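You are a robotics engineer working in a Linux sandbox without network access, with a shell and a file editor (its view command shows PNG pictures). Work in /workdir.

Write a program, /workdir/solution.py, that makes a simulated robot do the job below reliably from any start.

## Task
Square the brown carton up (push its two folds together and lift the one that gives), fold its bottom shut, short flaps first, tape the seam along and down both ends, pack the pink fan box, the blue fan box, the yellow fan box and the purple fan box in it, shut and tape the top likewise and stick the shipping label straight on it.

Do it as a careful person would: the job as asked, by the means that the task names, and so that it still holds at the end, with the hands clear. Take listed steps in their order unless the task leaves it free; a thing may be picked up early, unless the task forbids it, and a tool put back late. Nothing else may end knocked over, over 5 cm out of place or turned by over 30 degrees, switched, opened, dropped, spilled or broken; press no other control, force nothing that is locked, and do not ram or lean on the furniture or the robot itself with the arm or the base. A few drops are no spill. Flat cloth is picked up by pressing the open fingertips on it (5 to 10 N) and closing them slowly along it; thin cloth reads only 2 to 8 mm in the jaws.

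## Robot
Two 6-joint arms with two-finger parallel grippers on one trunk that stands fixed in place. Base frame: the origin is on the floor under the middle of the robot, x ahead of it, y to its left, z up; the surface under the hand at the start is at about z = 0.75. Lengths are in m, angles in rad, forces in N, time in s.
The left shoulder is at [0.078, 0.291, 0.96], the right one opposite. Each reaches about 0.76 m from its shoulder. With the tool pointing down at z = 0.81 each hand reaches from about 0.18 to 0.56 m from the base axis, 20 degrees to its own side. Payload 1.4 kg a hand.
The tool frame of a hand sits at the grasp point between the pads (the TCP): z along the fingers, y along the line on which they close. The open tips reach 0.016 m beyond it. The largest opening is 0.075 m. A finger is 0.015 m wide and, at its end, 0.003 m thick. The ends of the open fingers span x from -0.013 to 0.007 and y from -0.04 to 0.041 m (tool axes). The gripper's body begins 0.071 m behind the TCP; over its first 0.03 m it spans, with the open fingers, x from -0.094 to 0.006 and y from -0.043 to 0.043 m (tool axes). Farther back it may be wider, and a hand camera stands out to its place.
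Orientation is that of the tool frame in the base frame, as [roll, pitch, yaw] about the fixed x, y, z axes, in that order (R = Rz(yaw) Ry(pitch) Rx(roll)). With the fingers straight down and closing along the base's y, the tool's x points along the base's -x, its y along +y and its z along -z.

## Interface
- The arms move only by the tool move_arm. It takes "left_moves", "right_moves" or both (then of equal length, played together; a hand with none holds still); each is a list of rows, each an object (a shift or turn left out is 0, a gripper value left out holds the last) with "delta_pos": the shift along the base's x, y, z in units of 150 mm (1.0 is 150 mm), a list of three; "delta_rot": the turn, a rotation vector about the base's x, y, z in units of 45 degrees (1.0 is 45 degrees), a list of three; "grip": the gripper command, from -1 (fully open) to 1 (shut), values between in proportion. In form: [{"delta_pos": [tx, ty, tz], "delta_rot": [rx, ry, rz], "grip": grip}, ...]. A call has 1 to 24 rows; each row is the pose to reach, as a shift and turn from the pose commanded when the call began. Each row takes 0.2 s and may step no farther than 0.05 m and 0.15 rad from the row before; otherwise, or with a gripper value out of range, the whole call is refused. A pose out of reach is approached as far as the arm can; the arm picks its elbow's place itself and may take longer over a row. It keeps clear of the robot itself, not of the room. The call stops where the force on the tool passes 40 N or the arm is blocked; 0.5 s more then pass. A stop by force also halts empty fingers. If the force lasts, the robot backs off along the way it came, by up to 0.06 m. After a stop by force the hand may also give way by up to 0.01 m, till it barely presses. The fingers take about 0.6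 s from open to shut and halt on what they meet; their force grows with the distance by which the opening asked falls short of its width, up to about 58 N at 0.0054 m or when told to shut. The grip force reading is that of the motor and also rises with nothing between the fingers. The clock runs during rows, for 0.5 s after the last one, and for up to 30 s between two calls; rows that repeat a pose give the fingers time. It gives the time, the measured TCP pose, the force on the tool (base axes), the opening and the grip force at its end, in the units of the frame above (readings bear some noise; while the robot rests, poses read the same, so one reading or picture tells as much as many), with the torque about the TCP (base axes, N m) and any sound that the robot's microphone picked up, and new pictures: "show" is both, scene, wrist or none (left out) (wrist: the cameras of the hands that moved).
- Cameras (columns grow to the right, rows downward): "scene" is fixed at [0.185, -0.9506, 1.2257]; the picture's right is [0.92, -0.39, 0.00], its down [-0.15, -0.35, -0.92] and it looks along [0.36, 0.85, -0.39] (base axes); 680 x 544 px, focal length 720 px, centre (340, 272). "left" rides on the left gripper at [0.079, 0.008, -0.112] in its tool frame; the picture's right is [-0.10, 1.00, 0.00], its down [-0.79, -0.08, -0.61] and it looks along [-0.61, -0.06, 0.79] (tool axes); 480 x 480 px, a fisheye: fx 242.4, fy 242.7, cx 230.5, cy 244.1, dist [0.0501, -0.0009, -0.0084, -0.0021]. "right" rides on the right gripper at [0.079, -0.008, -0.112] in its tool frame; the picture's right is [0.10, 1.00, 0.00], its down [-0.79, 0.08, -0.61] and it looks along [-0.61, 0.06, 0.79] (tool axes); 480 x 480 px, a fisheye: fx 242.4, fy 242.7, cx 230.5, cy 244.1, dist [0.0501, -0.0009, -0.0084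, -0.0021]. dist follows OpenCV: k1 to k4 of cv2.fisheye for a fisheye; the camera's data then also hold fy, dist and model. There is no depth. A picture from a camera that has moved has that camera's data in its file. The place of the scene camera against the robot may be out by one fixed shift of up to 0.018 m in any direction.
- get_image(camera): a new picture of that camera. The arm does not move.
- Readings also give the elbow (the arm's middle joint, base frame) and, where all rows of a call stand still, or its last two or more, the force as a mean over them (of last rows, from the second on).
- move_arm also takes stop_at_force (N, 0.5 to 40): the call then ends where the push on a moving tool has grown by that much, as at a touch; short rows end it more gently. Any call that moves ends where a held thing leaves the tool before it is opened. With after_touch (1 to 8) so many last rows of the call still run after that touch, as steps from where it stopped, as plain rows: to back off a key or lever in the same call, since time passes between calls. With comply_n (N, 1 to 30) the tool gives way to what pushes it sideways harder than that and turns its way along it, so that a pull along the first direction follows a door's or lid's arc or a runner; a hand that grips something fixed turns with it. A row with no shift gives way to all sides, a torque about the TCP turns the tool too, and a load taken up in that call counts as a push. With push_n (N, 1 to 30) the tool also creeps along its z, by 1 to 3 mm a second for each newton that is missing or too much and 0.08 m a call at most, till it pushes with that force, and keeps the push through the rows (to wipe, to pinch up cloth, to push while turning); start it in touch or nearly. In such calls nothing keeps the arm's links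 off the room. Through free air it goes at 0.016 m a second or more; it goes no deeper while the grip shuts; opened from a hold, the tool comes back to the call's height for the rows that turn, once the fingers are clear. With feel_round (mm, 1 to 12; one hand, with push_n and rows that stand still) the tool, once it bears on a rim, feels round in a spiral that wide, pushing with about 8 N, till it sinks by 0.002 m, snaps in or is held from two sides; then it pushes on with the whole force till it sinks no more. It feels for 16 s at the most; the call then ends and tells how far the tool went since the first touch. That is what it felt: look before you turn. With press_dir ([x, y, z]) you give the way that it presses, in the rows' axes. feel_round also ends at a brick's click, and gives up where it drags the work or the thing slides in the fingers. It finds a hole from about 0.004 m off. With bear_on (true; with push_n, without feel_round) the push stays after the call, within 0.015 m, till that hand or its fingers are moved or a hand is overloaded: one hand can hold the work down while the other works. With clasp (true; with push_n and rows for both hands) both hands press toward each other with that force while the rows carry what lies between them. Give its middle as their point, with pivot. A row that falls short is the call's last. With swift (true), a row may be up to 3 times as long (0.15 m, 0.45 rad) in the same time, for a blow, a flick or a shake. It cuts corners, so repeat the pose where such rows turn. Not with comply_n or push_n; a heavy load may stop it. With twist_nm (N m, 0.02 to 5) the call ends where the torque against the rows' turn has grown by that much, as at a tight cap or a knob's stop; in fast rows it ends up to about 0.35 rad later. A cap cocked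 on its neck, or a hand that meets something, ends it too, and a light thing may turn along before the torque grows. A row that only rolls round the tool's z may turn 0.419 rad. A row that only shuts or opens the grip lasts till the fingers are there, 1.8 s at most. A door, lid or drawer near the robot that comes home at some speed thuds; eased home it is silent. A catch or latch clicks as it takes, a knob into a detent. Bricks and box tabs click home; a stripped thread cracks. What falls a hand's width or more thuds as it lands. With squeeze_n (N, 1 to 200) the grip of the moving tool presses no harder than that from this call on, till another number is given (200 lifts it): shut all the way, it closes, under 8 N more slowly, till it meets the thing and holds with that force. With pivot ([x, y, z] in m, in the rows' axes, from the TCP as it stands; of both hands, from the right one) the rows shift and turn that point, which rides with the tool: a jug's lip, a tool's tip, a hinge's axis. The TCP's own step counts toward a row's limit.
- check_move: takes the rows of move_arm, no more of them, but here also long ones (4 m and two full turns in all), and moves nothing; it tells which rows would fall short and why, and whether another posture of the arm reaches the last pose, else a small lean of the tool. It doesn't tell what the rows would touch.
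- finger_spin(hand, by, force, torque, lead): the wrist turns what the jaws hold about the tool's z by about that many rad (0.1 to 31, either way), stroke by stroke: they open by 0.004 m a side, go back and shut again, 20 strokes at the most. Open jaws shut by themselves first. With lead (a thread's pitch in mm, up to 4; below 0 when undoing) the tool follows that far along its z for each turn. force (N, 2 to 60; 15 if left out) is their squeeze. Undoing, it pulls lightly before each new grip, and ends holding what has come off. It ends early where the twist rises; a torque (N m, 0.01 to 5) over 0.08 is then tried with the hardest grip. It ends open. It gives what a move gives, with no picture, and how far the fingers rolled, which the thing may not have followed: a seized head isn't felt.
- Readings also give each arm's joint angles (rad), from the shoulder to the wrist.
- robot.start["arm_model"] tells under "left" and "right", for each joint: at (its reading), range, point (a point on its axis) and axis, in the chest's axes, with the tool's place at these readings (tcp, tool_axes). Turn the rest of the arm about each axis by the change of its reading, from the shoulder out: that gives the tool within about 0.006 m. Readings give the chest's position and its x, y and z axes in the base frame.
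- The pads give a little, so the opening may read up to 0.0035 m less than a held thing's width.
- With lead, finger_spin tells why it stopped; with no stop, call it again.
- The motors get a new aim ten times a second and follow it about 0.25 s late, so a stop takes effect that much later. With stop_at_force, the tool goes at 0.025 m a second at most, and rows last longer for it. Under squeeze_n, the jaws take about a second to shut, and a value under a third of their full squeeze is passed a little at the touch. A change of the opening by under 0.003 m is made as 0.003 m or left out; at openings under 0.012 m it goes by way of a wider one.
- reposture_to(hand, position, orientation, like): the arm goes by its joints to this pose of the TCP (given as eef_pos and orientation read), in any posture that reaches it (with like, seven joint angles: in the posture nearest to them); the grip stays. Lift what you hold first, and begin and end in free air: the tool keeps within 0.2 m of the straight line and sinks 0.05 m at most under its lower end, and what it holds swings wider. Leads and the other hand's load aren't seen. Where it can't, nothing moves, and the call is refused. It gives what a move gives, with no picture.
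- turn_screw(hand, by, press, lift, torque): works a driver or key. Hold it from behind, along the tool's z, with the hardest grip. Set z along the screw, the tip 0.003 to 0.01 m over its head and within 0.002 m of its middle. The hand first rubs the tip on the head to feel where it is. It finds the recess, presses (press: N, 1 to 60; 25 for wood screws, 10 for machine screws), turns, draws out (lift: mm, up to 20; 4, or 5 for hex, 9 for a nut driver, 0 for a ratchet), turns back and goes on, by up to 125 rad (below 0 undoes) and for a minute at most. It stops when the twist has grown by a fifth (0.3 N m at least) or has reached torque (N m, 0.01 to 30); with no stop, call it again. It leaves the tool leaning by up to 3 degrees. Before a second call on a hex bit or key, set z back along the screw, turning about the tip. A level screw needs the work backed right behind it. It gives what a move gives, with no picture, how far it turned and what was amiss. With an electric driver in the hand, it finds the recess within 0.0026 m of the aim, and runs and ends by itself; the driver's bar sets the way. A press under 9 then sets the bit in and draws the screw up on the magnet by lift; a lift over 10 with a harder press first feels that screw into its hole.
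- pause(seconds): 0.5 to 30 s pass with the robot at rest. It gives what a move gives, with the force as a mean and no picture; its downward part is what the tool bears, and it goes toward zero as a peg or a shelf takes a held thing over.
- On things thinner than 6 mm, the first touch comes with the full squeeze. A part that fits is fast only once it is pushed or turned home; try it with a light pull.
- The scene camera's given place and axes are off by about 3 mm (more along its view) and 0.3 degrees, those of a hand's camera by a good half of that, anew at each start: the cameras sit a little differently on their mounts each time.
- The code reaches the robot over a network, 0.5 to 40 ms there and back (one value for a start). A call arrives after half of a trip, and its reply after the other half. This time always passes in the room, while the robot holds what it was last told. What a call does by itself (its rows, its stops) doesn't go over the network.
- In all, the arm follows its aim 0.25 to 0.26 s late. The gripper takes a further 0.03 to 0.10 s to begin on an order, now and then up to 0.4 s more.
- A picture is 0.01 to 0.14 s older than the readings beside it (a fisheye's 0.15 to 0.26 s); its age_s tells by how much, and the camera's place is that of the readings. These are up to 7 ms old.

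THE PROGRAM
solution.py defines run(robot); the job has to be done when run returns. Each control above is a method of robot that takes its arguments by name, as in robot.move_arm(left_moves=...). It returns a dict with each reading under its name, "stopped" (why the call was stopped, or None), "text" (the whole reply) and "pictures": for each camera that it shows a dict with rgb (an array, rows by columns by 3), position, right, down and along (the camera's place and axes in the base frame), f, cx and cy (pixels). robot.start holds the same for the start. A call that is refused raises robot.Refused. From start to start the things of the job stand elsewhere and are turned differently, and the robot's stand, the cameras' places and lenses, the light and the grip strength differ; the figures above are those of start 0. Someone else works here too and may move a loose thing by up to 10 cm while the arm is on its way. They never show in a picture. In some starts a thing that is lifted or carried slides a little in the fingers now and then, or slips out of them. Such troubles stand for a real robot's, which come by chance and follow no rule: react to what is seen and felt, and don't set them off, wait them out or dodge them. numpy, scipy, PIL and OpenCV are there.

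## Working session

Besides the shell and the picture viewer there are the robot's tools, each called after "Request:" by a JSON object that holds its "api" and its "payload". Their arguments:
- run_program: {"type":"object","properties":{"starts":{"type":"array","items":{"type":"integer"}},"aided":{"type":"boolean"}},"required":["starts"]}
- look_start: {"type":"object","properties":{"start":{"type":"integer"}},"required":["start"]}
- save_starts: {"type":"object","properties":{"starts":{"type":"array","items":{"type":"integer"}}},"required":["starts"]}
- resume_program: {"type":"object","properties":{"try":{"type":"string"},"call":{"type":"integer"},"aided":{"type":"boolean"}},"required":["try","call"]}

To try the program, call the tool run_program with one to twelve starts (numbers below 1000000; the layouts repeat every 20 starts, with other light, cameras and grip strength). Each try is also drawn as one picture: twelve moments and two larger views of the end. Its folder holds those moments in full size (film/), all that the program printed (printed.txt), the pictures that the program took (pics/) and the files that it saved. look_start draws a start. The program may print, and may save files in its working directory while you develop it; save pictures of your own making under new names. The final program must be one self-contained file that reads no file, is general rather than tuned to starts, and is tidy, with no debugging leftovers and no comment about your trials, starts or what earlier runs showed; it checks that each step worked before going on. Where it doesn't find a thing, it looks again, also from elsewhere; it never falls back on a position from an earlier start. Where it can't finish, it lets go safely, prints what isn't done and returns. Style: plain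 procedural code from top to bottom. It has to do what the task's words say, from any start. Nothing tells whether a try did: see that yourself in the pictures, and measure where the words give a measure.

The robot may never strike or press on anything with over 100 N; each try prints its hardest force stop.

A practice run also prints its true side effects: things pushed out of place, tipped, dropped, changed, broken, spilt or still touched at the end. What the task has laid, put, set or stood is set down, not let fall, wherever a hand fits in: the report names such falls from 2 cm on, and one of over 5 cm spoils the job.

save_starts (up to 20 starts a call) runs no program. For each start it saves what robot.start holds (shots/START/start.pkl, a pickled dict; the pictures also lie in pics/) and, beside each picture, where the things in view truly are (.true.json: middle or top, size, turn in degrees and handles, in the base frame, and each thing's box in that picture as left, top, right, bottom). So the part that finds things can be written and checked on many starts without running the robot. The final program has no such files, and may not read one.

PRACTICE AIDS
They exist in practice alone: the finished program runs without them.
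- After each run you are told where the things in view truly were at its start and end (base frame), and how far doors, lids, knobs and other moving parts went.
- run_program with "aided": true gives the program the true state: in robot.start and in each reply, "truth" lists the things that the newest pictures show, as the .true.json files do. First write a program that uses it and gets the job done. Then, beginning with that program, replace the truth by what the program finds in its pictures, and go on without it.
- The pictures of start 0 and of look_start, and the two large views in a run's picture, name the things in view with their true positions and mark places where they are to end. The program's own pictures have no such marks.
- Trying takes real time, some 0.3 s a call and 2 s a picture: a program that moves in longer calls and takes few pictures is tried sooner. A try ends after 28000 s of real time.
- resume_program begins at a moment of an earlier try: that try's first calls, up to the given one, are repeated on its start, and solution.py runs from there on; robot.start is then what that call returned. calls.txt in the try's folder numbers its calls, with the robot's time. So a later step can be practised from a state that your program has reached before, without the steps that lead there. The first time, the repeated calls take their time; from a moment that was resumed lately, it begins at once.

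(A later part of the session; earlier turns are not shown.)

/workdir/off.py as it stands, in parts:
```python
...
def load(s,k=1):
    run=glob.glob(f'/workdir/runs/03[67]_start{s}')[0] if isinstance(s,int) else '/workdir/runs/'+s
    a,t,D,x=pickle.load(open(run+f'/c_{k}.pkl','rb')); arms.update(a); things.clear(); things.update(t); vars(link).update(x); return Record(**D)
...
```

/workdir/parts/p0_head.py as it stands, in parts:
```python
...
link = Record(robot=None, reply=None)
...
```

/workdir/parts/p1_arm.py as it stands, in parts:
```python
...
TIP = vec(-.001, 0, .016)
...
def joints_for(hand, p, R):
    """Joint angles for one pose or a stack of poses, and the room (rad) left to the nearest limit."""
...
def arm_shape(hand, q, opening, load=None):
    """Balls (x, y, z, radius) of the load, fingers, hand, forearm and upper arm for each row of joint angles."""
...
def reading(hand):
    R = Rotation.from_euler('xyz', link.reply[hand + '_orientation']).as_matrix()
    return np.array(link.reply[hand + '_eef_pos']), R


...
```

```bash
cd /workdir && cat parts/p6_clasp.py parts/p7_flaps.py
```

```text
# ---------------------------------------------------------------- carrying the carton between both hands

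CLASP = 7.


def carried(carton, side, roll, swing, place):
    """Poses of the carton while it is lifted, rolled about one wall's normal, swung about the vertical and set down."""
    way = []
    for share in (0, .25, .5, .75, 1):
        R = Rz(swing * share) @ carton.R @ turned(OUTWARD[side] * np.radians(roll * share))
        way.append(on_table(carton, *(carton.at[:2] + (place - carton.at[:2]) * share), R))
    height = max(max(step.at[2] for step in way) + .02, way[0].at[2] + .05, way[-1].at[2] + .05)
    return [(way[0].at, way[0].R)] + [(vec(*step.at[:2], height), step.R) for step in way] + [(way[-1].at, way[-1].R)]


def clasp_options(hand, carton, side, offset, way, blocks, spread):
    """Fingertips on a wall: spread ones steer the carton, shut ones are a pivot."""
    own = carton_at(NONE, np.eye(3), 90, carton.upper, carton.lower)
    middle, facing, half = own.plates[side]
    opening = WIDEST if spread else .002
    at, R = [np.array(column) for column in zip(*(way[:1] + way + way[-1:]))]
    tips = at + R @ (middle + offset) + R @ facing[:, 0] * np.r_[.03, [.005] * len(way), .03][:, None]
    if spread:
        frames = R @ facing
        holds = [(spin, tilt, 0) for spin, tilt in product(range(0, 360, 15), (-41, -32, -20, 0, 20, 32, 41))
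                 if (abs(offset @ facing) + abs(Rx(spin)[:, 1]) * .04 < half - .008)[1:].all()]
    else:
        frames = np.array([Rz(heading(normal)) for normal in R @ facing[:, 0]])
        holds = list(product(range(-60, 61, 30), (-55, -40), (-90, -45, 0, 45, 90)))
    axes = frames @ np.array([Rx(spin) @ Ry(tilt - 90) @ Rz(twist) for spin, tilt, twist in holds])[:, None]
    for n in np.flatnonzero(joints_for(hand, tips, axes)[1].min(1) > .08):
        limp = spread and max(carton.upper + carton.lower) < 45
        choice = option(hand, list(zip(tips, axes[n])), blocks, opening, side=side,
                        bonus=-.015 * abs(sin(holds[n][0])) * limp - .008 * (holds[n][1] < -45) - np.linalg.norm(offset) / 30)
        choice.hold = holds[n], I(offset, 1000)  # dev
        if choice.room > 0:
            near = np.concatenate([(choice.balls[..., :3] - at[:, None]) @ R, choice.balls[..., 3:]], -1)
            if gap_to_blocks(near[:, ~FINGERTIPS], own.plates).min() > .004:
                yield choice


def clasp_plans(carton, side, roll, swing, place):
    way, blocks = carried(carton, side, roll, swing, place), obstacles('carton')
    sides = dict(zip(HANDS, (side, (side + 2) % 4)))
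    plans = []
    for hand, along, through in product(HANDS, (0, -.035, .035), (0, -.02, .02)):
        offset = OUTWARD[side - 1] * along + UP * through
        steering = list(clasp_options(hand, carton, sides[hand], offset, way, blocks, True))
        pivots = list(clasp_options(OTHER[hand], carton, sides[OTHER[hand]], offset, way, blocks, False)) if steering else []
        plans += pairings(*(steering, pivots)[::SIDE[hand]])
    for plan in plans:
        plan.way = way
    return plans


def carry_carton(plan):
    """Clasps the carton by two walls and takes it along a way. Tells whether it stayed between the hands."""
    hands = (plan.left, plan.right)
    width = np.linalg.norm(plan.left.poses[1][0] - plan.right.poses[1][0])

    def go(numbers, force, sink=0., step=.01):
        move(step, **{c.hand: [(*shifted(c.poses[n], -sink * UP), -force * plan.way[n - 1][1] @ OUTWARD[c.side])
                               for n in numbers] for c in hands})
        note(list(numbers), force, I(span() - width, 1000), *[I(pose(h)[0] - arms[h].goal[0], 1000) for h in HANDS])  # dev
        return abs(span() - width) < .018

    say('clasp', I(plan.room, 1000), plan.left.hold, plan.right.hold, plan.left.opening)  # dev
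    for choice in hands:
        travel(choice.hand, choice.poses[0], opening=choice.opening)
    settle(*HANDS)
    go([1], .5)
    held = go([1], CLASP) and go([2], CLASP)
    if held:
        held = go(range(3, 7), CLASP, step=.02)
        go([7], CLASP * held, .002)
        update_carton(at=plan.way[-1][0], R=plan.way[-1][1])
        move(.01, **{c.hand: [pose(c.hand), c.poses[8]] for c in hands})
    else:
        move(.01, **{c.hand: c.poses[0] for c in hands})
    return held


def turn_carton(sides, roll, yaws):
    """Rolls the carton about a wall's normal onto the work place, with the first of these yaws that leaves the arms room."""
    carton, plans = things['carton'], []
    for shift, yaw, side in product((0, .04), yaws, sides):
        swing = wrapped(yaw + 90 * side - heading(carton.R @ OUTWARD[side]))
        plans += clasp_plans(carton, side, roll, swing, WORK[:2] + [0, shift])
        if any(plan.room > .008 for plan in plans):
            break
    say('turn', yaw, shift)  # dev
    plan = best_of(plans, 'turn the carton')
    carry_carton(plan)
    at, R = plan.way[-1]
    see_carton(shears=True, others=[carton, on_table(carton, *at[:2], R @ turned(OUTWARD[plan.left.side] * np.radians(-roll)))])
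    carton = things['carton']
    if carton.R[2, 2] < -.9:
        update_carton(R=carton.R @ Rx(180), shear=180 - carton.shear, upper=carton.lower, lower=carton.upper)


def stand_up():
    turn_carton([LEFT], 90, (WORK[2], 20, 0))
    to_work()


def to_work():
    for _ in range(3):
        carton = things['carton']
        if np.linalg.norm(carton.at[:2] - WORK[:2]) < .018 and abs(carton.angle - WORK[2]) < 4:
            return
        turn_carton([LEFT, FAR], 0, (WORK[2], 42, 48))


def flip():
    see_carton()
    turn_carton([FAR], 90, (50, 60, 70))
    turn_carton([FAR], 90, (45, 60, 75))
    to_work()


WORK = vec(.40, -.16, 34)


# ---------------------------------------------------------------- the flaps

CREASE = (.38, .23, .38, .23)
STRADDLE = .04
PAST_LEVEL = (115, 135, 153)


def folding_pose(side, way, angle, along, lean, pitch, twist):
    """Fingertips that push an upper flap inward (way 1) or outward (-1) at this angle, with the force that it takes."""
    carton = things['carton']
    middle, facing, _ = carton.plates[side]
    depth = np.interp(angle, [30, 110], [.022, .04 if side in (LEFT, RIGHT) else .022])
    flap, finger = Ry(-angle), Ry(-way * max(way * angle, -lean))
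    tip = vec(0, along, HINGE[side]) + flap[:, 2] * FLAP + finger @ [.005 * way, 0, -depth]
    force = CREASE[side] / (FLAP - depth) * np.interp(way * (angle - carton.upper[side]), [0, 15, 45], [0, 1.3, 1])
    return middle + facing @ tip, facing @ Ry(way * lean) @ Rx(pitch) @ Rz(twist) @ DOWN, -way * force * facing @ flap[:, 0]


def folding_option(hand, side, end, along, leans, pitches, twist, blocks, beyond=()):
    """A way to bend an upper flap to an angle and perhaps on through further ones. It starts above the flap's edge."""
    start = things['carton'].upper[side]
    way = np.sign(end - start)
    poses = [folding_pose(side, way, angle, along, *[np.interp(way * angle, [20, 90], pair) for pair in (leans, pitches)], twist)
             for angle in np.r_[start - 14 * way, np.linspace(start, end, 7), beyond]]
    poses.insert(0, shifted(poses[0], -.04 * poses[0][1][:, 2]))
    return option(hand, poses, blocks, along=along, pitch=pitches[1], bonus=-abs(along) / 20,
                  hold=(along, leans, pitches, twist),  # dev
                  )


def short_flap_options(hand, alongs, beyond):
    side, carton = LEFT if hand == 'left' else RIGHT, things['carton']
    blocks = obstacles('carton') + [shifted(carton.plates[4 + 2 * n], -.012 * UP) for n in (FAR, NEAR)]
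    s = SIDE[hand]
    for along, lean, first, last, twist in product(alongs, (20, 10), (8, -8, -25, 25), (8, 16, 0, -10, -25), (-90, -115)):
        yield folding_option(hand, side, 95, s * along, (lean, 5), (s * first, s * last), s * twist, blocks, beyond)


def reach_flaps(*choices):
    for choice in choices:
        say('fold', choice.hand, choice.hold, I(choice.room, 1000))  # dev
        travel(choice.hand, choice.poses[0], opening=max(choice.opening, .002))
    move(.015, **{choice.hand: choice.poses[1] for choice in choices})
    settle(*[choice.hand for choice in choices])


def fold(**ways):
    """Takes flaps round, pushing harder where one lags. A hand that is not named takes up the level part of the push."""
    effort = dict.fromkeys(ways, 1)
    backing = {hand: arms[hand].goal for hand in HANDS if hand not in ways}
    for row in zip(*ways.values()):
        for _ in range(4):
            goals = {hand: (p, R, force * effort[hand]) for hand, (p, R, force) in zip(ways, row)}
            level = sum(force for _, _, force in goals.values()) * [1, 1, 0]
            move(.012, **goals, **{hand: (p, R, force * UP - level) for hand, (p, R, force) in backing.items()})
            short = {hand: (p - pose(hand)[0]) @ force / max(np.linalg.norm(force), 1) for hand, (p, _, force) in goals.items()}
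            effort = {hand: np.clip(effort[hand] + 25 * short[hand], .8, 2) for hand in ways}
            if max(short.values()) < .005:
                break
        lag(_, I(list(effort.values()), 100))  # dev
        if max(behind(hand) for hand in ways) > .025:
            raise Stuck('a flap does not give')


def leave_flaps(*choices):
    ways = {hand: [(*arms[hand].goal[:2], arms[hand].goal[2] * UP)] * 3 for hand in HANDS}
    move(.015, **{**ways, **{choice.hand: [choice.poses[n][:2] for n in (8, 6, 0)] for choice in choices}})
    lag('out')  # dev


def set_flaps(angles):
    update_carton(upper=[angles.get(side, angle) for side, angle in enumerate(things['carton'].upper)])


def fold_short_flaps():
    """Folds both short flaps in at once, so that the carton stays put, and so far that they spring back to level."""
    plan = best_of(pairings(*[short_flap_options(hand, (.04, .02), PAST_LEVEL) for hand in HANDS]), 'fold the short flaps')
    reach_flaps(plan.left, plan.right)
    fold(left=plan.left.poses[2:], right=plan.right.poses[2:])
    wait(10)
    leave_flaps(plan.left, plan.right)
    set_flaps({LEFT: 90, RIGHT: 90})


def long_flap_plan():
    """The two hands push straight against each other, or else they would spin the carton."""
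    blocks, plans = obstacles('carton'), []
    for along in (.02, .035):
        far = [folding_option('left', FAR, 90, along, (lean, 8), (pitch, -36), -90, blocks)
               for lean, pitch in product((25, 15), (-30, -45, -55))]
        near = [folding_option('right', NEAR, 90, .005 - along, (lean, lean), (pitch, pitch), twist, blocks)
                for lean, pitch, twist in product((42, 35, 25), (0, -15, -30), (180, 150))]
        plans += pairings(far, near)
    return best_of(plans, 'fold the long flaps')


def straddle(plan):
    """The left hand, which holds the far flap, spreads its fingers over the seam and frees the right hand."""
    carton = things['carton']
    R = carton.R @ Rx(plan.left.pitch) @ Rz(-90) @ DOWN
    finger = carton.at + carton.R @ [STRADDLE / 2, plan.left.along, HINGE[FAR] + .005]
    tipped = turned(carton.R[:, 1] * .25) @ R
    move(.012, grip={'left': STRADDLE}, hold=2, left=(finger - tipped[:, 1] * STRADDLE / 2, tipped, -7 * UP))
    lag('spread')  # dev
    move(.012, left=(finger - R[:, 1] * STRADDLE / 2, R, -15 * UP))
    lag('straddle')  # dev
    move(.015, right=[plan.right.poses[-1][:2], shifted(plan.right.poses[-1][:2], carton.R @ [-.03, -.03, .05])])
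    set_flaps({FAR: 90, NEAR: 90})
    lag('alone')  # dev


def fold_long_flaps():
    plan = long_flap_plan()
    reach_flaps(plan.left, plan.right)
    move(.012, right=[shifted(at, -.028 * UP) for at in plan.right.poses[1:3]])
    fold(left=plan.left.poses[2:])
    move(.015, left=(*plan.left.poses[-1][:2], -16 * UP), right=plan.right.poses[1])
    fold(right=plan.right.poses[2:])
    straddle(plan)


def short_bottom():
    fold_short_flaps()
    see_carton(flaps=(FAR, NEAR), shears=True)
```

```bash
cd /workdir && cat parts/p8_tape.py parts/p9_pack.py parts/dev.py mk.py
```

```text
# ---------------------------------------------------------------- the tape gun

ROLLER = .0125
GUN_BALLS = np.array([(x, y, z, .013) for x, y in ((0, 0), (-.012, .015), (-.04, 0), (-.07, 0)) for z in (-.016, .016)]
                     + [(*(ROLL_AT + .027 * Rz(angle)[:, 0]), .03) for angle in range(0, 360, 60)]
                     + [(x, .034, 0, .017) for x in (-.22, -.255, -.29)])


def gun_load(lean, turn):
    R = Ry(-lean) @ Rz(turn) @ DOWN
    return load_of((vec(-.187, .034, -.004) + R @ TIP, R), GUN_BALLS, 4.3, vec(-.12, .05, 0), .022)


def gun_over(carton, y, z, slope, x=0.):
    """The gun with its roller y along the seam and z over the shut flaps, and its handle rising at a slope."""
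    return carton.at + carton.R @ [x, y, HINGE[FAR] + .002 + z], carton.R @ Rz(-90) @ Ry(slope) @ Rx(90)


END = HALF[1] + .002 + ROLLER
TAPE_WAY = ((-END - .02, -.045, 87), (-END, .025, 82), (-.05, ROLLER, 70), (0, ROLLER, 55), (.05, ROLLER, 46),
            (.1, ROLLER, 38), (END, ROLLER, 36), (END, -.045, 36), (END, -.045, 58), (END + .015, -.045, 36))


def gun_grasps(turn, spots):
    blocks = obstacles('gun')
    return [grasp_option('right', gun_load(lean, turn), spots, blocks, .05) for lean in ((20, 14) if turn else (15, 5, 25))]


def ready_gun():
    """Turns the gun on the table till the hand can take it the other way round, as taping needs."""
    gun, blocks, spots = things['gun'], obstacles('gun'), []
    for x, y, angle in product(np.arange(-.1, .16, .025), np.arange(-.15, .08, .025), range(30, 91, 10)):
        spot = gun_lying(gun.place[0] + x, gun.place[1] + y, angle)
        spot.room, spot.bonus = room_for(spot, blocks), -spot.at[1] / 20
        for turn, places in ((180, [spot]), (0, [gun, spot])):
            if spot.room > 0:
                spot.room = min(spot.room, max(choice.room for choice in gun_grasps(turn, places)))
        spots.append(spot)
    spot = best_of(spots, 'turn the gun')
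    say('spot', I(spot.place * [1000, 1000, 1]), I(spot.room, 1000))  # dev
    pick('gun', lambda: gun_grasps(0, [things['gun'], spot]))
    set_down('right', 'gun', spot, .05)


def take_gun():
    link.parked = things['gun']
    pick('gun', lambda: gun_grasps(180, [things['gun']]))
    keep('inhand', snap('right'))  # dev
    travel('right', holding(arms['right'].load, *gun_over(things['carton'], *TAPE_WAY[0])), step=.025)
    settle('right')
    keep('inhand', snap('right'))  # dev


def roll(*steps, step=.008):
    """Moves the gun through (y, z, slope, push along the seam, push down)."""
    carton = things['carton']
    moved = move(step, right=[(*holding(arms['right'].load, *gun_over(carton, y, z, slope)), carton.R @ [0, along, -down])
                              for y, z, slope, along, down in steps])
    at = carton.R.T @ (load_pose('right')[0] - gun_over(carton, 0, 0, 0)[0])
    lag(I(np.array(steps[-1]) * [1000, 1000, 1, 1, 1]), 'at', I(at, 1000), true_gun())  # dev
    if not moved or behind('right') > .035:
        raise Stuck('the gun is off its way')
    return at


def holding_options():
    """The left fingertips on the far flap, where they steady the carton and let the gun pass."""
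    carton, load = things['carton'], arms['right'].load
    gun = option('right', [holding(load, *gun_over(carton, *place)) for place in TAPE_WAY[2:]], [], load.width, load)
    passing = np.array([commanded_shape('right', *at) for at in gun.poses])
    for along, turn, lean, twist in product(np.arange(-.055, .1, .035), (-115, -130, -145), (52, 64), (0, 30, 60)):
        at = carton.at + carton.R @ [.066, along, HINGE[FAR] + .008], carton.R @ Rz(turn) @ Ry(-lean) @ Rz(twist) @ DOWN
        choice = option('left', [shifted(at, .025 * UP), at, (*at, -13 * UP)], obstacles('carton'))
        if choice.room > 0:
            choice.room = min(choice.room, gap_between(choice.balls[1], gun.balls).min(),
                              gap_between(commanded_shape('left', *choice.poses[2]), passing).min() - APART)
        choice.hold = I(along, 1000), turn, lean, twist  # dev
        yield choice


def tape_seam():
    roll((-END, -.045, 87, 0, 0))
    roll((-END, -.045, 87, 5, 0))
    roll((-END, -.01, 87, 4, 0))
    roll((-END - .002, -.008, 87, 0, 0), (-END - .002, .025, 82, 0, 0), (-END + .025, .025, 70, 0, 0))
    roll((-END + .025, ROLLER, 70, 0, 0), (-END + .025, ROLLER, 70, 0, 9), (-END + .035, ROLLER, 73, 0, 9))
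    hold = best_of(holding_options(), 'steady the carton')
    say('hold', hold.hold, I(hold.room, 1000))  # dev
    move(.015, left=[arms['left'].goal[:2], shifted(arms['left'].goal[:2], things['carton'].R @ [0, .025, .02])])
    lag('off')  # dev
    move(.015, grip={'left': .002}, left=hold.poses[0])
    move(.01, left=hold.poses[1:])
    roll((-.05, ROLLER, 70, 0, 8), (0, ROLLER, 55, 0, 7), (END - .025, ROLLER, 38, 0, 7))
    roll((END - .02, ROLLER, 38, 0, 0), (END + .004, ROLLER, 38, 0, 0), (END + .004, -.03, 36, 0, 0))
    roll((END, -.03, 36, -4, 1))
    roll((END, -.045, 36, -4, 2))
    for slope in (45, 55, 62):
        roll((END + max(0, .024 * sin(slope) - .011 * cos(slope) - ROLLER), -.045, slope, -4, 1))
    roll((END + .004, -.045, 55, 0, 0), (END + .015, -.045, 36, 0, 0))
    keep('taped', snap('right', 'left'))  # dev


def lay_gun_down():
    move(.015, left=[arms['left'].goal[:2], shifted(arms['left'].goal[:2], .03 * UP)])
    move(.015, right=holding(arms['right'].load, *gun_over(things['carton'], END + .015, .03, 45, -.06)))
    lag('free')  # dev
    set_down('right', 'gun', link.parked, .05)


# ---------------------------------------------------------------- the fan boxes

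BOX_BALLS = np.array([(x, y, 0, .02) for x in (-.045, -.015, .015, .045) for y in (-.008, .008)])
BERTHS = ((-.052, -.056, 0), (.015, -.03, 0), (.042, .02, 0), (-.052, -.056, 1))
AROUND_BOX = .072


def box_load(lean, turn):
    return load_of((Rz(turn) @ [-.014, 0, -.002], Rz(turn) @ Ry(-lean) @ DOWN), BOX_BALLS, 1., NONE, BOX[1])


BOX_GRIPS = [(hand, box_load(lean, turn)) for hand, lean, turn in product(HANDS, (0, 15, 30, 45), (0, 180))]


def box_spots(blocks, rate):
    """The free spots for a box, each with the room that a function gives it."""
    spots = []
    for x, y, angle in product(np.arange(.22, .6, .025), np.arange(-.1, .45, .025), range(0, 180, 30)):
        spot = box_at(x, y, angle)
        room = room_for(spot, blocks) - .01
        if room > 0:
            room = min(room, rate(spot))
            spots += [Record(**vars(box_at(x, y, angle + turn)), room=room, bonus=0) for turn in (0, 180)]
    return spots


def dragging_options(name):
    """Fingertips on a box's top that draw it toward the robot."""
    box, blocks = things[name], obstacles(name)
    for hand, swerve, length in product(HANDS, (0, -25, 25, -50, 50), (.08, .04)):
        out = heading(box.at - SHOULDER[hand])
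        pull = -length * Rz(out + swerve)[:, 0]
        tip = box.at + BOX[2] / 2 * UP - box.R[:, 1] * (box.R[:, 1] @ unit(pull)) * .008
        free = min(room_for(box_at(*box.place + pull * share), blocks) for share in (.5, 1))
        for lean, twist in product((30, 40), (0, -60, 60, -105, 105)):
            R = Rz(out) @ Ry(-lean) @ Rz(twist) @ DOWN
            choice = option(hand, [(p, R) for p in (tip + .03 * UP, tip, tip + pull, tip + pull + .03 * UP)], blocks,
                            bonus=length * cos(swerve) / 4, way=unit(pull))
            choice.room = min(choice.room, free)
            yield choice


def drag(name):
    before, choice = things[name], best_of(dragging_options(name), 'reach the %s box' % name)
    hand, (above, start, end, off) = choice.hand, choice.poses
    travel(hand, above, opening=.002)
    settle(hand)
    if np.linalg.norm(find_again(name, hand).at - before.at) < .01:
        force = 2.5 * choice.way - 5 * UP
        move(.01, **{hand: [start, (*start, -5 * UP), (*start, force), (*end, force)]})
        say('drag', name, I(choice.room, 1000), I(end[0] - start[0], 1000), I(pose(hand)[0] - end[0], 1000))  # dev
        things[name] = box_at(*before.place + (pose(hand)[0] - start[0]) * [1, 1, 0])
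        move(.015, **{hand: [pose(hand), off]})
        find_again(name, hand)


def shift_box(name, spots):
    for _ in range(4):
        if not moving_options(name, spots, BOX_GRIPS, AROUND_BOX):
            drag(name)
    relocate(name, spots, BOX_GRIPS, AROUND_BOX)


def splay_near_flap():
    """Bends the near flap out of the way of the hand's camera, while the left hand holds the carton by the far flap."""
    carton, blocks = things['carton'], obstacles('carton')
    centre, axes, _ = carton.plates[4 + 2 * FAR]
    pinches = []
    for along, pitch in product((.02, .04, .06), (-25, -35, -45)):
        at = centre + axes[:, 1] * along, axes @ Rx(pitch) @ Rz(-90) @ DOWN
        pinches.append(option('left', [shifted(at, .06 * UP)] + [at] * 8, blocks, .04, bonus=-along / 10,
                              hold=(along, pitch),  # dev
                              ))
    pulls = [folding_option('right', NEAR, -100, along, (lean, 0), (pitch, pitch), twist, blocks)
             for along, lean, pitch, twist in product((-.02, 0, .02), (8, 0), (0, -15, -30), (180, 150, 120))]
    plan = best_of(pairings(pinches, pulls), 'open the carton wide')
    reach_flaps(plan.left, plan.right)
    set_jaws(squeeze=30, left=0)
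    move(.01, left=(*plan.left.poses[1], -6 * UP))
    fold(right=plan.right.poses[2:])
    leave_flaps(plan.right)
    set_flaps({NEAR: -50})
    move(.01, left=plan.left.poses[1])
    set_jaws(left=.04)
    move(.02, left=plan.left.poses[0])
    see_carton(flaps=(FAR, NEAR))


def packing_grips(name, box):
    return [grasp_option('right', box_load(0, turn), [box], obstacles(name), AROUND_BOX) for turn in (0, 180)]


def pack(name, first, last, layer):
    """Lowers a box into the carton at one place along it, and slides it on to another, pushing its neighbours along."""
    def rate(box):
        return max(choice.room for choice in packing_grips(name, box))

    if rate(things[name]) < .004:
        rest('right')
        shift_box(name, box_spots(obstacles(name), rate))
    rest('left')
    pick(name, lambda: packing_grips(name, things[name]))
    carton, load = things['carton'], box_load(0, 0)
    arms['right'].load = load
    floor = TABLE + .008 + (layer + .5) * BOX[2] - carton.at[2]

    def inside(y, z):
        return holding(load, carton.at + carton.R @ [-.01, y, z], carton.R)

    travel('right', inside(first, .11), step=.025)
    settle('right')
    keep('inhand', snap('right')); lag('over')  # dev
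    move(.015, right=inside(first, floor + .006))
    settle('right')
    lag('low')  # dev
    move(.006, right=[inside(last, floor + .004), inside(last, floor - .002)])
    lag('in')  # dev
    arms['right'].load = None
    set_jaws(right=BOX[1] + .007)
    move(.015, right=[inside(last, floor + .03), inside(first, .11)])
    keep('packed', snap('right')); lag('up', *[I(carton.R.T @ (np.array(DEV.T[n + ' fan box']['centre']) - carton.at), 1000) for n in BOXES[:BOXES.index(name) + 1]])  # dev


def pack_boxes():
    for name, berth in zip(BOXES, BERTHS):
        pack(name, *berth)
import pickle, os, traceback, time, copy
np.set_printoptions(precision=3, suppress=True, linewidth=200)
DEV = Record(calls=0, log=[], T={}, gauge=np.zeros(3), step='', kept=0)
def I(v, k=1): return ','.join('%.0f' % (x * k) for x in np.ravel(v))
def say(*a):
    with open('dev.txt', 'a') as f: print('#%d' % DEV.calls, *a, file=f)
def variant(): return int(os.getcwd().split('start')[-1].split('_')[0]) // 20
class Spy:
    def __init__(s, r): s.r = r; s.start = r.start; s.Refused = r.Refused
    def __getattr__(s, n):
        def f(**k):
            r = getattr(s.r, n)(**k); DEV.calls += 1
            for t in r.get('truth', []) or []: DEV.T[t['name'].replace('brown carton ', '')] = dict(t, call=DEV.calls)
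            DEV.log.append({a: b for a, b in r.items() if a != 'pictures'} | {'call': DEV.calls, 'step': DEV.step})
            if r.get('stopped'): say('STOP', r['stopped'][:150])
            if r.get('heard'): say('heard', r['heard'])
            for l in r.get('text', '').split('\n'):
                if 'out of reach' in l or 'leant' in l: say('!!', l[:12], l[-90:])
            return r
        return f
def keep(tag, views, extra=None):
    V = [Record(**{k: cv2.imencode('.png', x)[1] if k == 'rgb' else x for k, x in vars(v).items() if k not in ('colour', 'share', 'trust', 'hidden')}) for v in views]
    pickle.dump(dict(views=V, arms=arms, things=things, T=DEV.T, gauge=DEV.gauge, extra=extra, call=DEV.calls), open('k%04d_%s.pkl' % (DEV.calls, tag), 'wb'))
def true_carton(T=None):
    T = T or DEV.T
    if not all(n in T for n in ('left wall', 'right wall', 'back wall')): return None
    l, r = np.array(T['left wall']['centre']), np.array(T['right wall']['centre']); y = unit(l - r)
    ax = -np.array(T['left wall']['axis']); x = unit(ax - y * (ax @ y))
    return (l + r) / 2 + DEV.gauge, np.column_stack([x, y, np.cross(x, y)])
def note(*tag):
    c = true_carton(); T = DEV.T
    say(*tag, *(('C', I(c[0], 1000), 'y%.0f/%.0f up%.0f' % (heading(c[1][:, 1]) - 90, np.degrees(np.arcsin(c[1][2, 1])), np.degrees(np.arccos(np.clip(c[1][2, 0], -1, 1)))), '' if T['left wall']['call'] == T['right wall']['call'] == DEV.calls else 'old') if c else ()),
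        ' '.join('%s%.0f' % (''.join(w[0] for w in n.split()[:2]), t['now']) for n, t in sorted(T.items()) if 'now' in t and abs(t['now']) > 3.5 and ('flap' in n or n == 'left wall')),
        'F', I(link.reply['left_force']), I(link.reply['right_force']))
def run(robot):
    connect(Spy(robot)); names = [getattr(s, '__name__', None) or s[0].replace(' ', '_') for s in STEPS]
    if RESUME:
        a, t, d, extra = pickle.load(open(f'/workdir/runs/{RESUME}/c_{FIRST}.pkl', 'rb')); arms.update(a); things.update(t); vars(DEV).update(d); DEV.log = []; vars(link).update(extra)
    try:
        for k in range(FIRST, min(LAST + 1, len(STEPS)) + 1):
            pickle.dump((arms, things, {**vars(DEV), 'log': []}, {a: b for a, b in vars(link).items() if a not in ('robot', 'reply')}), open(f'c_{k}.pkl', 'wb'))
            if k > min(LAST, len(STEPS) - 1): break
            DEV.step = names[k]; say('==', k, names[k], 't=%.0f' % link.reply['t'])
            STEPS[k]() if callable(STEPS[k]) else STEPS[k][1](*STEPS[k][2:])
        say('END t=%.0f' % link.reply['t'])
    except Exception as e:
        say('FAIL', type(e).__name__, e, ' '.join('%s:%d' % (f.name, f.lineno) for f in traceback.extract_tb(e.__traceback__)[1:]))
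    pickle.dump(DEV.log, open('log.pkl', 'wb'))
def lag(*tag): note(*tag, *['d' + I(things['carton'].R.T @ (pose(h)[0] - arms[h].goal[0]), 1000) for h in HANDS])
def true_gun():
    t = DEV.T.get('red tape gun')
    if not t or t['call'] != DEV.calls or not arms['right'].load: return ''
    at, R = load_pose('right')
    return 'h' + I(R.T @ (np.array(t['handles'][0]) + DEV.gauge - at) - HANDLE_AT, 1000)
#!/usr/bin/env python3
"""mk.py final | mk.py LAST [RUN FIRST] [extra.py]: builds solution.py; prints the resume call"""
import sys,glob,pickle
a=sys.argv[1:]; extra=[x for x in a if x.endswith('.py')]; a=[x for x in a if not x.endswith('.py')]
s=''.join(open(f).read() for f in sorted(glob.glob('/workdir/parts/p*.py')))
if a[0]=='final': s=''.join(l for l in s.splitlines(True) if not l.rstrip().endswith('# dev'))
else:
    run=glob.glob(f'/workdir/runs/{a[1]}*' if '_' not in a[1] else f'/workdir/runs/{a[1]}')[0].split('/')[-1] if len(a)>1 else None
    s+=open('/workdir/parts/dev.py').read()+''.join(open(f).read() for f in extra)+f"RESUME={run!r}; FIRST={a[2] if run else 0}; LAST={a[0]}\n"
    if run: print('resume',run,'call',pickle.load(open(f'/workdir/runs/{run}/c_{a[2]}.pkl','rb'))[2]['calls'])
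compile(s,'solution.py','exec'); open('/workdir/solution.py','w').write(s)
```

```bash
cd /workdir && ls runs/055_start7 runs/055_start7/film | head -50 && grep -n "#24[5-9]\|#25[0-5]" runs/055_start7/dev.txt | cut -c1-220 && python3 - <<'E'
import pickle
L=pickle.load(open('runs/055_start7/log.pkl','rb'))
for r in L:
    if r['call'] in (251,252,253):
        print(r['call'], r['t'], r['right_eef_pos'], r['right_orientation'], r['right_force'], r['right_moment'], r.get('right_joint angles'), r.get('right_elbow'))
        if r['call']==252: print(r['text'][:600])
E
```

```text
runs/055_start7:
c_10.pkl
c_11.pkl
c_7.pkl
c_8.pkl
c_9.pkl
calls.txt
dev.txt
film
film.png
k0214_taped.pkl
k0229_carton.pkl
k0243_carton.pkl
k0257_carton.pkl
k0272_carton.pkl
k0296_carton.pkl
k0302_pink.pkl
k0322_pink.pkl
k0334_inhand.pkl
k0342_packed.pkl
k0348_blue.pkl
k0368_blue.pkl
k0382_inhand.pkl
k0390_packed.pkl
k0394_yellow.pkl
k0412_yellow.pkl
k0422_yellow.pkl
k0433_yellow.pkl
k0444_yellow.pkl
k0452_yellow.pkl
k0463_yellow.pkl
log.pkl
pics
printed.txt
solution.py

runs/055_start7/film:
00_204s.png
01_228s.png
02_268s.png
03_306s.png
04_341s.png
05_405s.png
06_458s.png
07_542s.png
08_603s.png
09_675s.png
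10_793s.png
11_846s.png
40:#247 [1] 0.5 2 1,-1,-5 -2,-1,-1 C 401,-162,874 y-225/88 up90  bb90 fb90 lb90 lw88 rb98 F 2,-0,0 -2,-1,2
41:#248 [1] 7.0 2 1,-0,-4 -2,-0,-2 C 401,-161,874 y-221/88 up90  bb90 fb90 lb90 lw88 rb98 F 8,5,-2 -6,-4,-0
42:#249 [2] 7.0 1 -1,-0,-13 -3,0,-5 C 400,-161,918 y-90/90 up90  bb90 fb90 lb90 lw88 rb98 F 4,6,-2 -5,-5,-1
43:#250 [3, 4, 5, 6] 7.0 -0 -2,0,-2 1,-2,-5 C 398,-159,918 y-135/1 up2  bb90 fb90 lb90 lw88 rb96 F 2,8,0 -7,-4,0
44:#251 [7] 7.0 1 0,-1,8 -0,-2,3 C 399,-160,802 y-135/0 up0  bb90 fb90 lb90 lw88 rb96 F 3,8,2 -8,-4,3
45:#252 STOP stopped in row 8 (right hand): the arm was blocked; the commanded pose is now the measured one
46:#252 !! the right fo the right forearm leant on something, up to 10 N
251 501.2 [0.3287, -0.2414, 0.8062] [1.714, 0.216, 2.906] [-7.5, -4.3, 3.2] [0.25, -0.26, 0.1] [-0.391, 0.915, 0.0, 2.019, 0.937, 0.187, -0.956] [0.2721, -0.3871, 1.1211]
252 503.4 [0.3185, -0.2514, 0.8053] [1.719, 0.218, 2.915] [0.2, 0.2, -0.5] [-0.01, -0.02, -0.05] [-0.436, 0.946, 0.0, 1.995, 1.077, 0.227, -1.11] [0.272, -0.3989, 1.1139]
t: 503.4
left_eef_pos: [0.4748, -0.0718, 0.812]
left_orientation: [-1.902, 0.302, 2.871]
left_force: [2.4, 0.1, -0.8]
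left_moment: [0.01, 0.01, 0.0]
left_gripper_width: 0.0011
left_gripper_force: 0.0
left_joint angles: [0.44, 1.196, 0.0, 1.124, 0.134, 0.414, 0.412]
left_elbow: [0.2999, 0.1869, 1.0571]
right_eef_pos: [0.3185, -0.2514, 0.8053]
right_orientation: [1.719, 0.218, 2.915]
right_force: [0.2, 0.2, -0.5]
right_moment: [-0.01, -0.02, -0.05]
right_gripper_width: 0.0748
right_gripper_force: 0.0
right_joint angles: [-0.436, 0.946, 0.0, 1.995, 1.077, 0.227, -1.11]
right_elbow: [0.272, -0.398
253 504.7 [0.3184, -0.2511, 0.8052] [1.719, 0.218, 2.915] [0.5, 0.1, 0.0] [0.02, 0.01, 0.0] [-0.435, 0.948, 0.0, 1.995, 1.077, 0.227, -1.11] [0.2732, -0.3991, 1.1139]
```

```bash
cd /workdir && cat off.py | head -40 && cat > ov.py <<'E'
from off import *
import json, sys
s=pickle.load(open('shots/0/start.pkl','rb'))
pic=s['pictures']['scene']; img=cv2.resize(pic['rgb'][:,:,::-1].copy(),None,fx=3,fy=3,interpolation=cv2.INTER_CUBIC); raw=img.copy()
link.reply=s
for hand in ['right']:
    tcp,R=reading(hand); q=joints_for(hand,tcp+R@TIP,R)[0]
    for b in arm_shape(hand,q,.075)[0]:
        d=b[:3]-np.array(pic['position']); z=d@pic['along']; u=pic['cx']+pic['f']*(d@pic['right'])/z; v=pic['cy']+pic['f']*(d@pic['down'])/z
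        cv2.circle(img,(int(u*3),int(v*3)),int(3*pic['f']*b[3]/z),(0,0,255),1)
cv2.imwrite('pics/a.png',np.hstack([raw[0:800,300:1100],img[0:800,300:1100]])[::1,::1])
E
rm -f pics/a.png; python3 ov.py
```

```text
"""offline helpers: from off import *"""
import glob,pickle,sys,time
for _f in sorted(glob.glob('/workdir/parts/p*.py')): exec(compile(open(_f).read(),_f,'exec'))
np.set_printoptions(precision=3,suppress=True,linewidth=200)
def I(v,k=1): return ','.join('%.0f'%(x*k) for x in np.ravel(v))
def old_views(run):
    L=pickle.load(open(f'/workdir/runs/{run}/log.pkl','rb')); connect(Record(start=L[0])); V=[]; T={}
    for r in L:
        for t in r.get('truth',[]): T[t['name']]=t
        for h in HANDS:
            if h in r.get('pictures',{}): link.reply=r; V.append(newest_view(h))
    return V,T
def outline(im,view,b,col=(255,0,255),k=1):
    c,R,h=b
    for ax in range(3):
        for s,t in product((-1,1),(-1,1)):
            P=np.roll(np.c_[np.linspace(-1,1,12),np.full(12,s),np.full(12,t)],ax,1)*h@R.T+c
            cv2.polylines(im,[((pixels_of(view,P)+.5)*k*16-8).astype(np.int32)],False,col,1,cv2.LINE_AA,4)
def sheet(ims,cols,name='a',scale=1):
    h=max(i.shape[0] for i in ims); w=max(i.shape[1] for i in ims); W=np.zeros((h*((len(ims)+cols-1)//cols),w*cols,3),np.uint8)
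    for k,i in enumerate(ims): W[k//cols*h:k//cols*h+i.shape[0],k%cols*w:k%cols*w+i.shape[1]]=i if i.ndim==3 else i[...,None]
    cv2.imwrite(f'/workdir/pics/{name}.png',cv2.resize(W,None,fx=scale,fy=scale,interpolation=cv2.INTER_AREA)[...,::-1])
def kept(path):
    K=pickle.load(open(path,'rb')); arms.clear(); arms.update(K['arms']); things.clear(); things.update(K['things'])
    for v in K['views']: v.rgb=cv2.imdecode(v.rgb,1)
    return Record(**K)
def keep(*a): pass
def say(*a): print(*a)
note=say
def surveyed(s): return kept(glob.glob(f'/workdir/runs/03[67]_start{s}/k*survey.pkl')[0])
def top_view(views,z,x0=.1,x1=.95,y0=-.85,y1=.55,cell=.004):
    g=np.stack(np.meshgrid(np.arange(x1,x0,-cell),np.arange(y1,y0,-cell),[z],indexing='ij'),-1)[:,:,0]
    A=np.array([np.where(sampled(v,np.float32(~hidden(v)),g)[...,None]>.9,sampled(v,v.rgb,g),np.nan) for v in views])
    import warnings; warnings.simplefilter('ignore')
    return np.nan_to_num(np.nanmedian(A,0)).astype(np.uint8)
def load(s,k=1):
    run=glob.glob(f'/workdir/runs/03[67]_start{s}')[0] if isinstance(s,int) else '/workdir/runs/'+s
    a,t,D,x=pickle.load(open(run+f'/c_{k}.pkl','rb')); arms.update(a); things.clear(); things.update(t); vars(link).update(x); return Record(**D)
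def plan_picture(k=330,extra=(),title=''):
    W=np.full((int(.85*k),int(1.25*k),3),255,np.uint8)
```

View /workdir/pics/a.png

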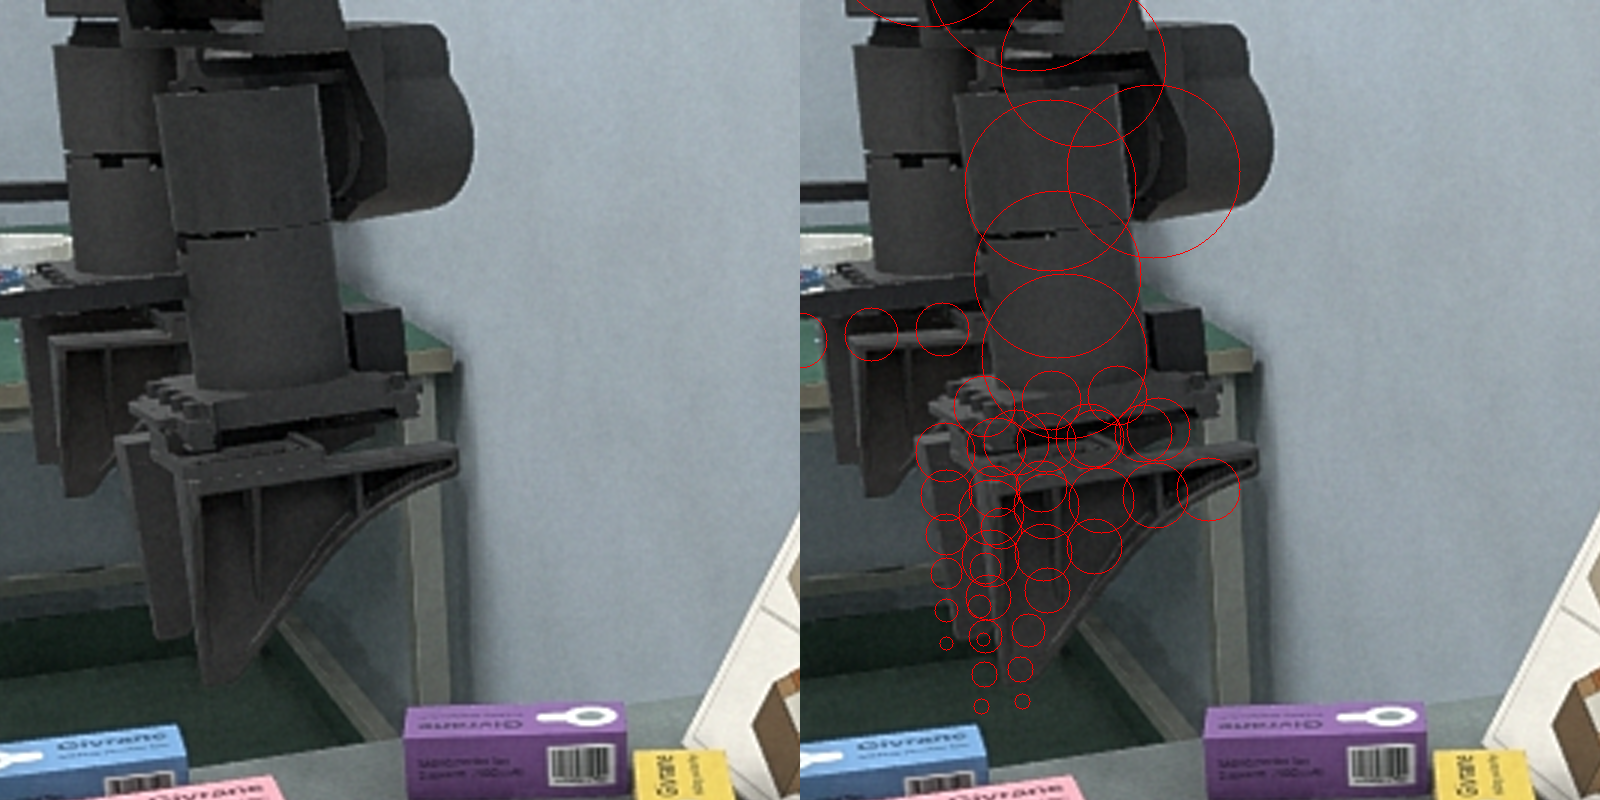

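```bash
cd /workdir && grep -n "left the tool" runs/05[45]*/dev.txt | cut -c1-200; python3 - <<'E'
import pickle,glob
for run in ('054_start7','055_start7'):
    L=pickle.load(open(f'runs/{run}/log.pkl','rb'))
    for i,r in enumerate(L):
        if 'left the tool' in (r.get('stopped') or ''):
            for x in L[i-2:i+2]: print(x['call'],x['t'],x['left_gripper_width'],x['right_gripper_width'],x['left_eef_pos'],x['right_eef_pos'],x.get('heard'))
E
cat ed.py; cat mock.py | head -30; grep -n "^def " parts/p2_cam.py parts/p3_see.py; sed -n '/^def look(/,/^def [a-km-z]/p' parts/p3_see.py
```

```text
runs/055_start7/dev.txt:89:#376 STOP stopped in row 13 (right hand): the held thing left the tool; the commanded pose is now the measured one
374 715.6 0.0715 0.0491 [0.2285, 0.495, 0.9902] [0.3055, 0.0636, 0.7871] None
375 717.4 0.0715 0.0491 [0.2285, 0.495, 0.9902] [0.3049, 0.0614, 0.8507] None
376 722.3 0.0715 0.0144 [0.2284, 0.495, 0.9901] [0.3479, 0.0647, 0.9942] thud
377 723.5 0.0715 0.0 [0.2285, 0.4949, 0.9901] [0.3585, 0.0735, 1.0012] None
def sub(p,*pairs):
    s=open('/workdir/parts/'+p).read()
    for a,b in zip(pairs[::2],pairs[1::2]):
        assert a in s,a
        s=s.replace(a,b)
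    open('/workdir/parts/'+p,'w').write(s)
def cut(p,a,b,new):
    s=open('/workdir/parts/'+p).read()
    i=s.index(a); j=s.index(b,i) if b else len(s)
    open('/workdir/parts/'+p,'w').write(s[:i]+new+s[j:])
see_carton=lambda **k:0
def raise_fold(h): things['carton']=on_table(carton_at(NONE,np.eye(3)),.39,-.07,Rz(10)@Ry(-90))
carry0=carry_carton
def carry_carton(p):
    global span; span=lambda:np.linalg.norm(p.left.poses[1][0]-p.right.poses[1][0]); return carry0(p)
find_again=lambda n,h:things[n]
holds=lambda h:True
snap=lambda *h:[]
behind=lambda h:0

for n in BOXES: DEV.T[n+' fan box']={'centre':[0,0,0]}
parts/p2_cam.py:12:def newest_view(hand):
parts/p2_cam.py:26:def place_view(view):
parts/p2_cam.py:38:def snap(*hands):
parts/p2_cam.py:44:def pixels_of(view, points):
parts/p2_cam.py:51:def lens_rays(view, pixels):
parts/p2_cam.py:59:def shared_features(views):
parts/p2_cam.py:88:def calibrate(views):
parts/p2_cam.py:125:def level(spots, views):
parts/p3_see.py:10:def tint_of(rgb):
parts/p3_see.py:16:def sampled(view, image, points):
parts/p3_see.py:22:def hidden(view):
parts/p3_see.py:36:def learn_grey(views):
parts/p3_see.py:48:def evidence(view, colours):
parts/p3_see.py:66:def solid(shape):
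parts/p3_see.py:71:def plate(shape):
parts/p3_see.py:77:def drum(centre, R, radius, height):
parts/p3_see.py:82:def silhouette(view, bodies):
parts/p3_see.py:91:def climb(rate, start, steps, halvings=4):
parts/p3_see.py:113:def covered(views, images, bodies):
parts/p3_see.py:117:def fit(model, starts, steps, views, images, spread=np.inf):
parts/p3_see.py:127:def spot_from_above(views, images, size, height, known):
parts/p3_see.py:145:def look(hand, points, earlier=(), steepness=45):
parts/p3_see.py:178:def look_around(points, hands=HANDS, steepness=45, earlier=()):
parts/p3_see.py:185:def corners_of(shape):
def look(hand, points, earlier=(), steepness=45):
    """Takes a free hand to where its camera sees the points well, from another side than the earlier views."""
    q = np.random.default_rng(len(earlier)).uniform(LOW + [1.2, .6, .7, .15, .2, .15], HIGH - [1.2, .7, .15, .15, .2, .15],
                                                    (30000, 6))
    q[0] = here = joints_for(hand, *arms[hand].goal[:2])[0]
    q[1::2] = here + (q[1::2] - here) * .4
    marks = arm_shape(hand, q, 0, Record(balls=np.c_[LENS[hand] + np.eye(4, 3), np.zeros(4)]))[:, :4, :3]
    lens, axes = marks[:, 3], marks[:, :3] - marks[:, 3:]
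    sight = points - lens[:, None]
    local = unit(sight @ axes.transpose(0, 2, 1))
    down, across = np.degrees(np.arctan2(-local[..., 0], local[..., 2])), np.degrees(np.arcsin(local[..., 1]))
    shown = (np.hypot(down - 37, across) < 53) & ((down < 29) | (abs(across) > down / 2 + 12))
    toward = points.mean(0) - lens
    score = (3 * shown.mean(1) - 3 * abs(np.linalg.norm(toward, axis=1) - .3) - np.linalg.norm((q - here) * SWEEP, axis=1)
             - abs(np.degrees(np.arcsin(-unit(toward)[:, 2])) - steepness) / 40)
    for view in earlier:
        score += np.minimum(np.linalg.norm(unit(toward) - unit(points.mean(0) - view.at), axis=1), 1)
    order = np.argsort(-score)[:500]
    balls, neighbour = arm_shape(hand, q[order], jaws(hand), arms[hand].load), shape_now(OTHER[hand])
    room = np.min([gap_to_blocks(balls, obstacles() + [TABLE_TOP]), gap_between(balls, neighbour) - .025,
                   gap_to_robot(balls)], axis=0)
    order = order[room > .02][:60]
    for n in order:
        way = lens[n] + np.linspace(.2, .9, 8)[:, None] * sight[n, :, None]
        score[n] -= 2 * (gap_between(np.pad(way, [(0, 0), (0, 0), (0, 1)]), neighbour) < .005).mean()
    for n in order[np.argsort(-score[order])]:
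        goal = hand_at(hand, q[n])[:2]
        if np.allclose(joints_for(hand, *goal)[0], q[n]) and joints_for(hand, *goal)[1] > .05:
            travel(hand, goal)
            return snap(hand)
    return []


def look_around(points, hands=HANDS, steepness=45, earlier=()):
    views = list(earlier)
    for hand in hands:
        views += look(hand, points, views, steepness)
    return views


def corners_of(shape):
```

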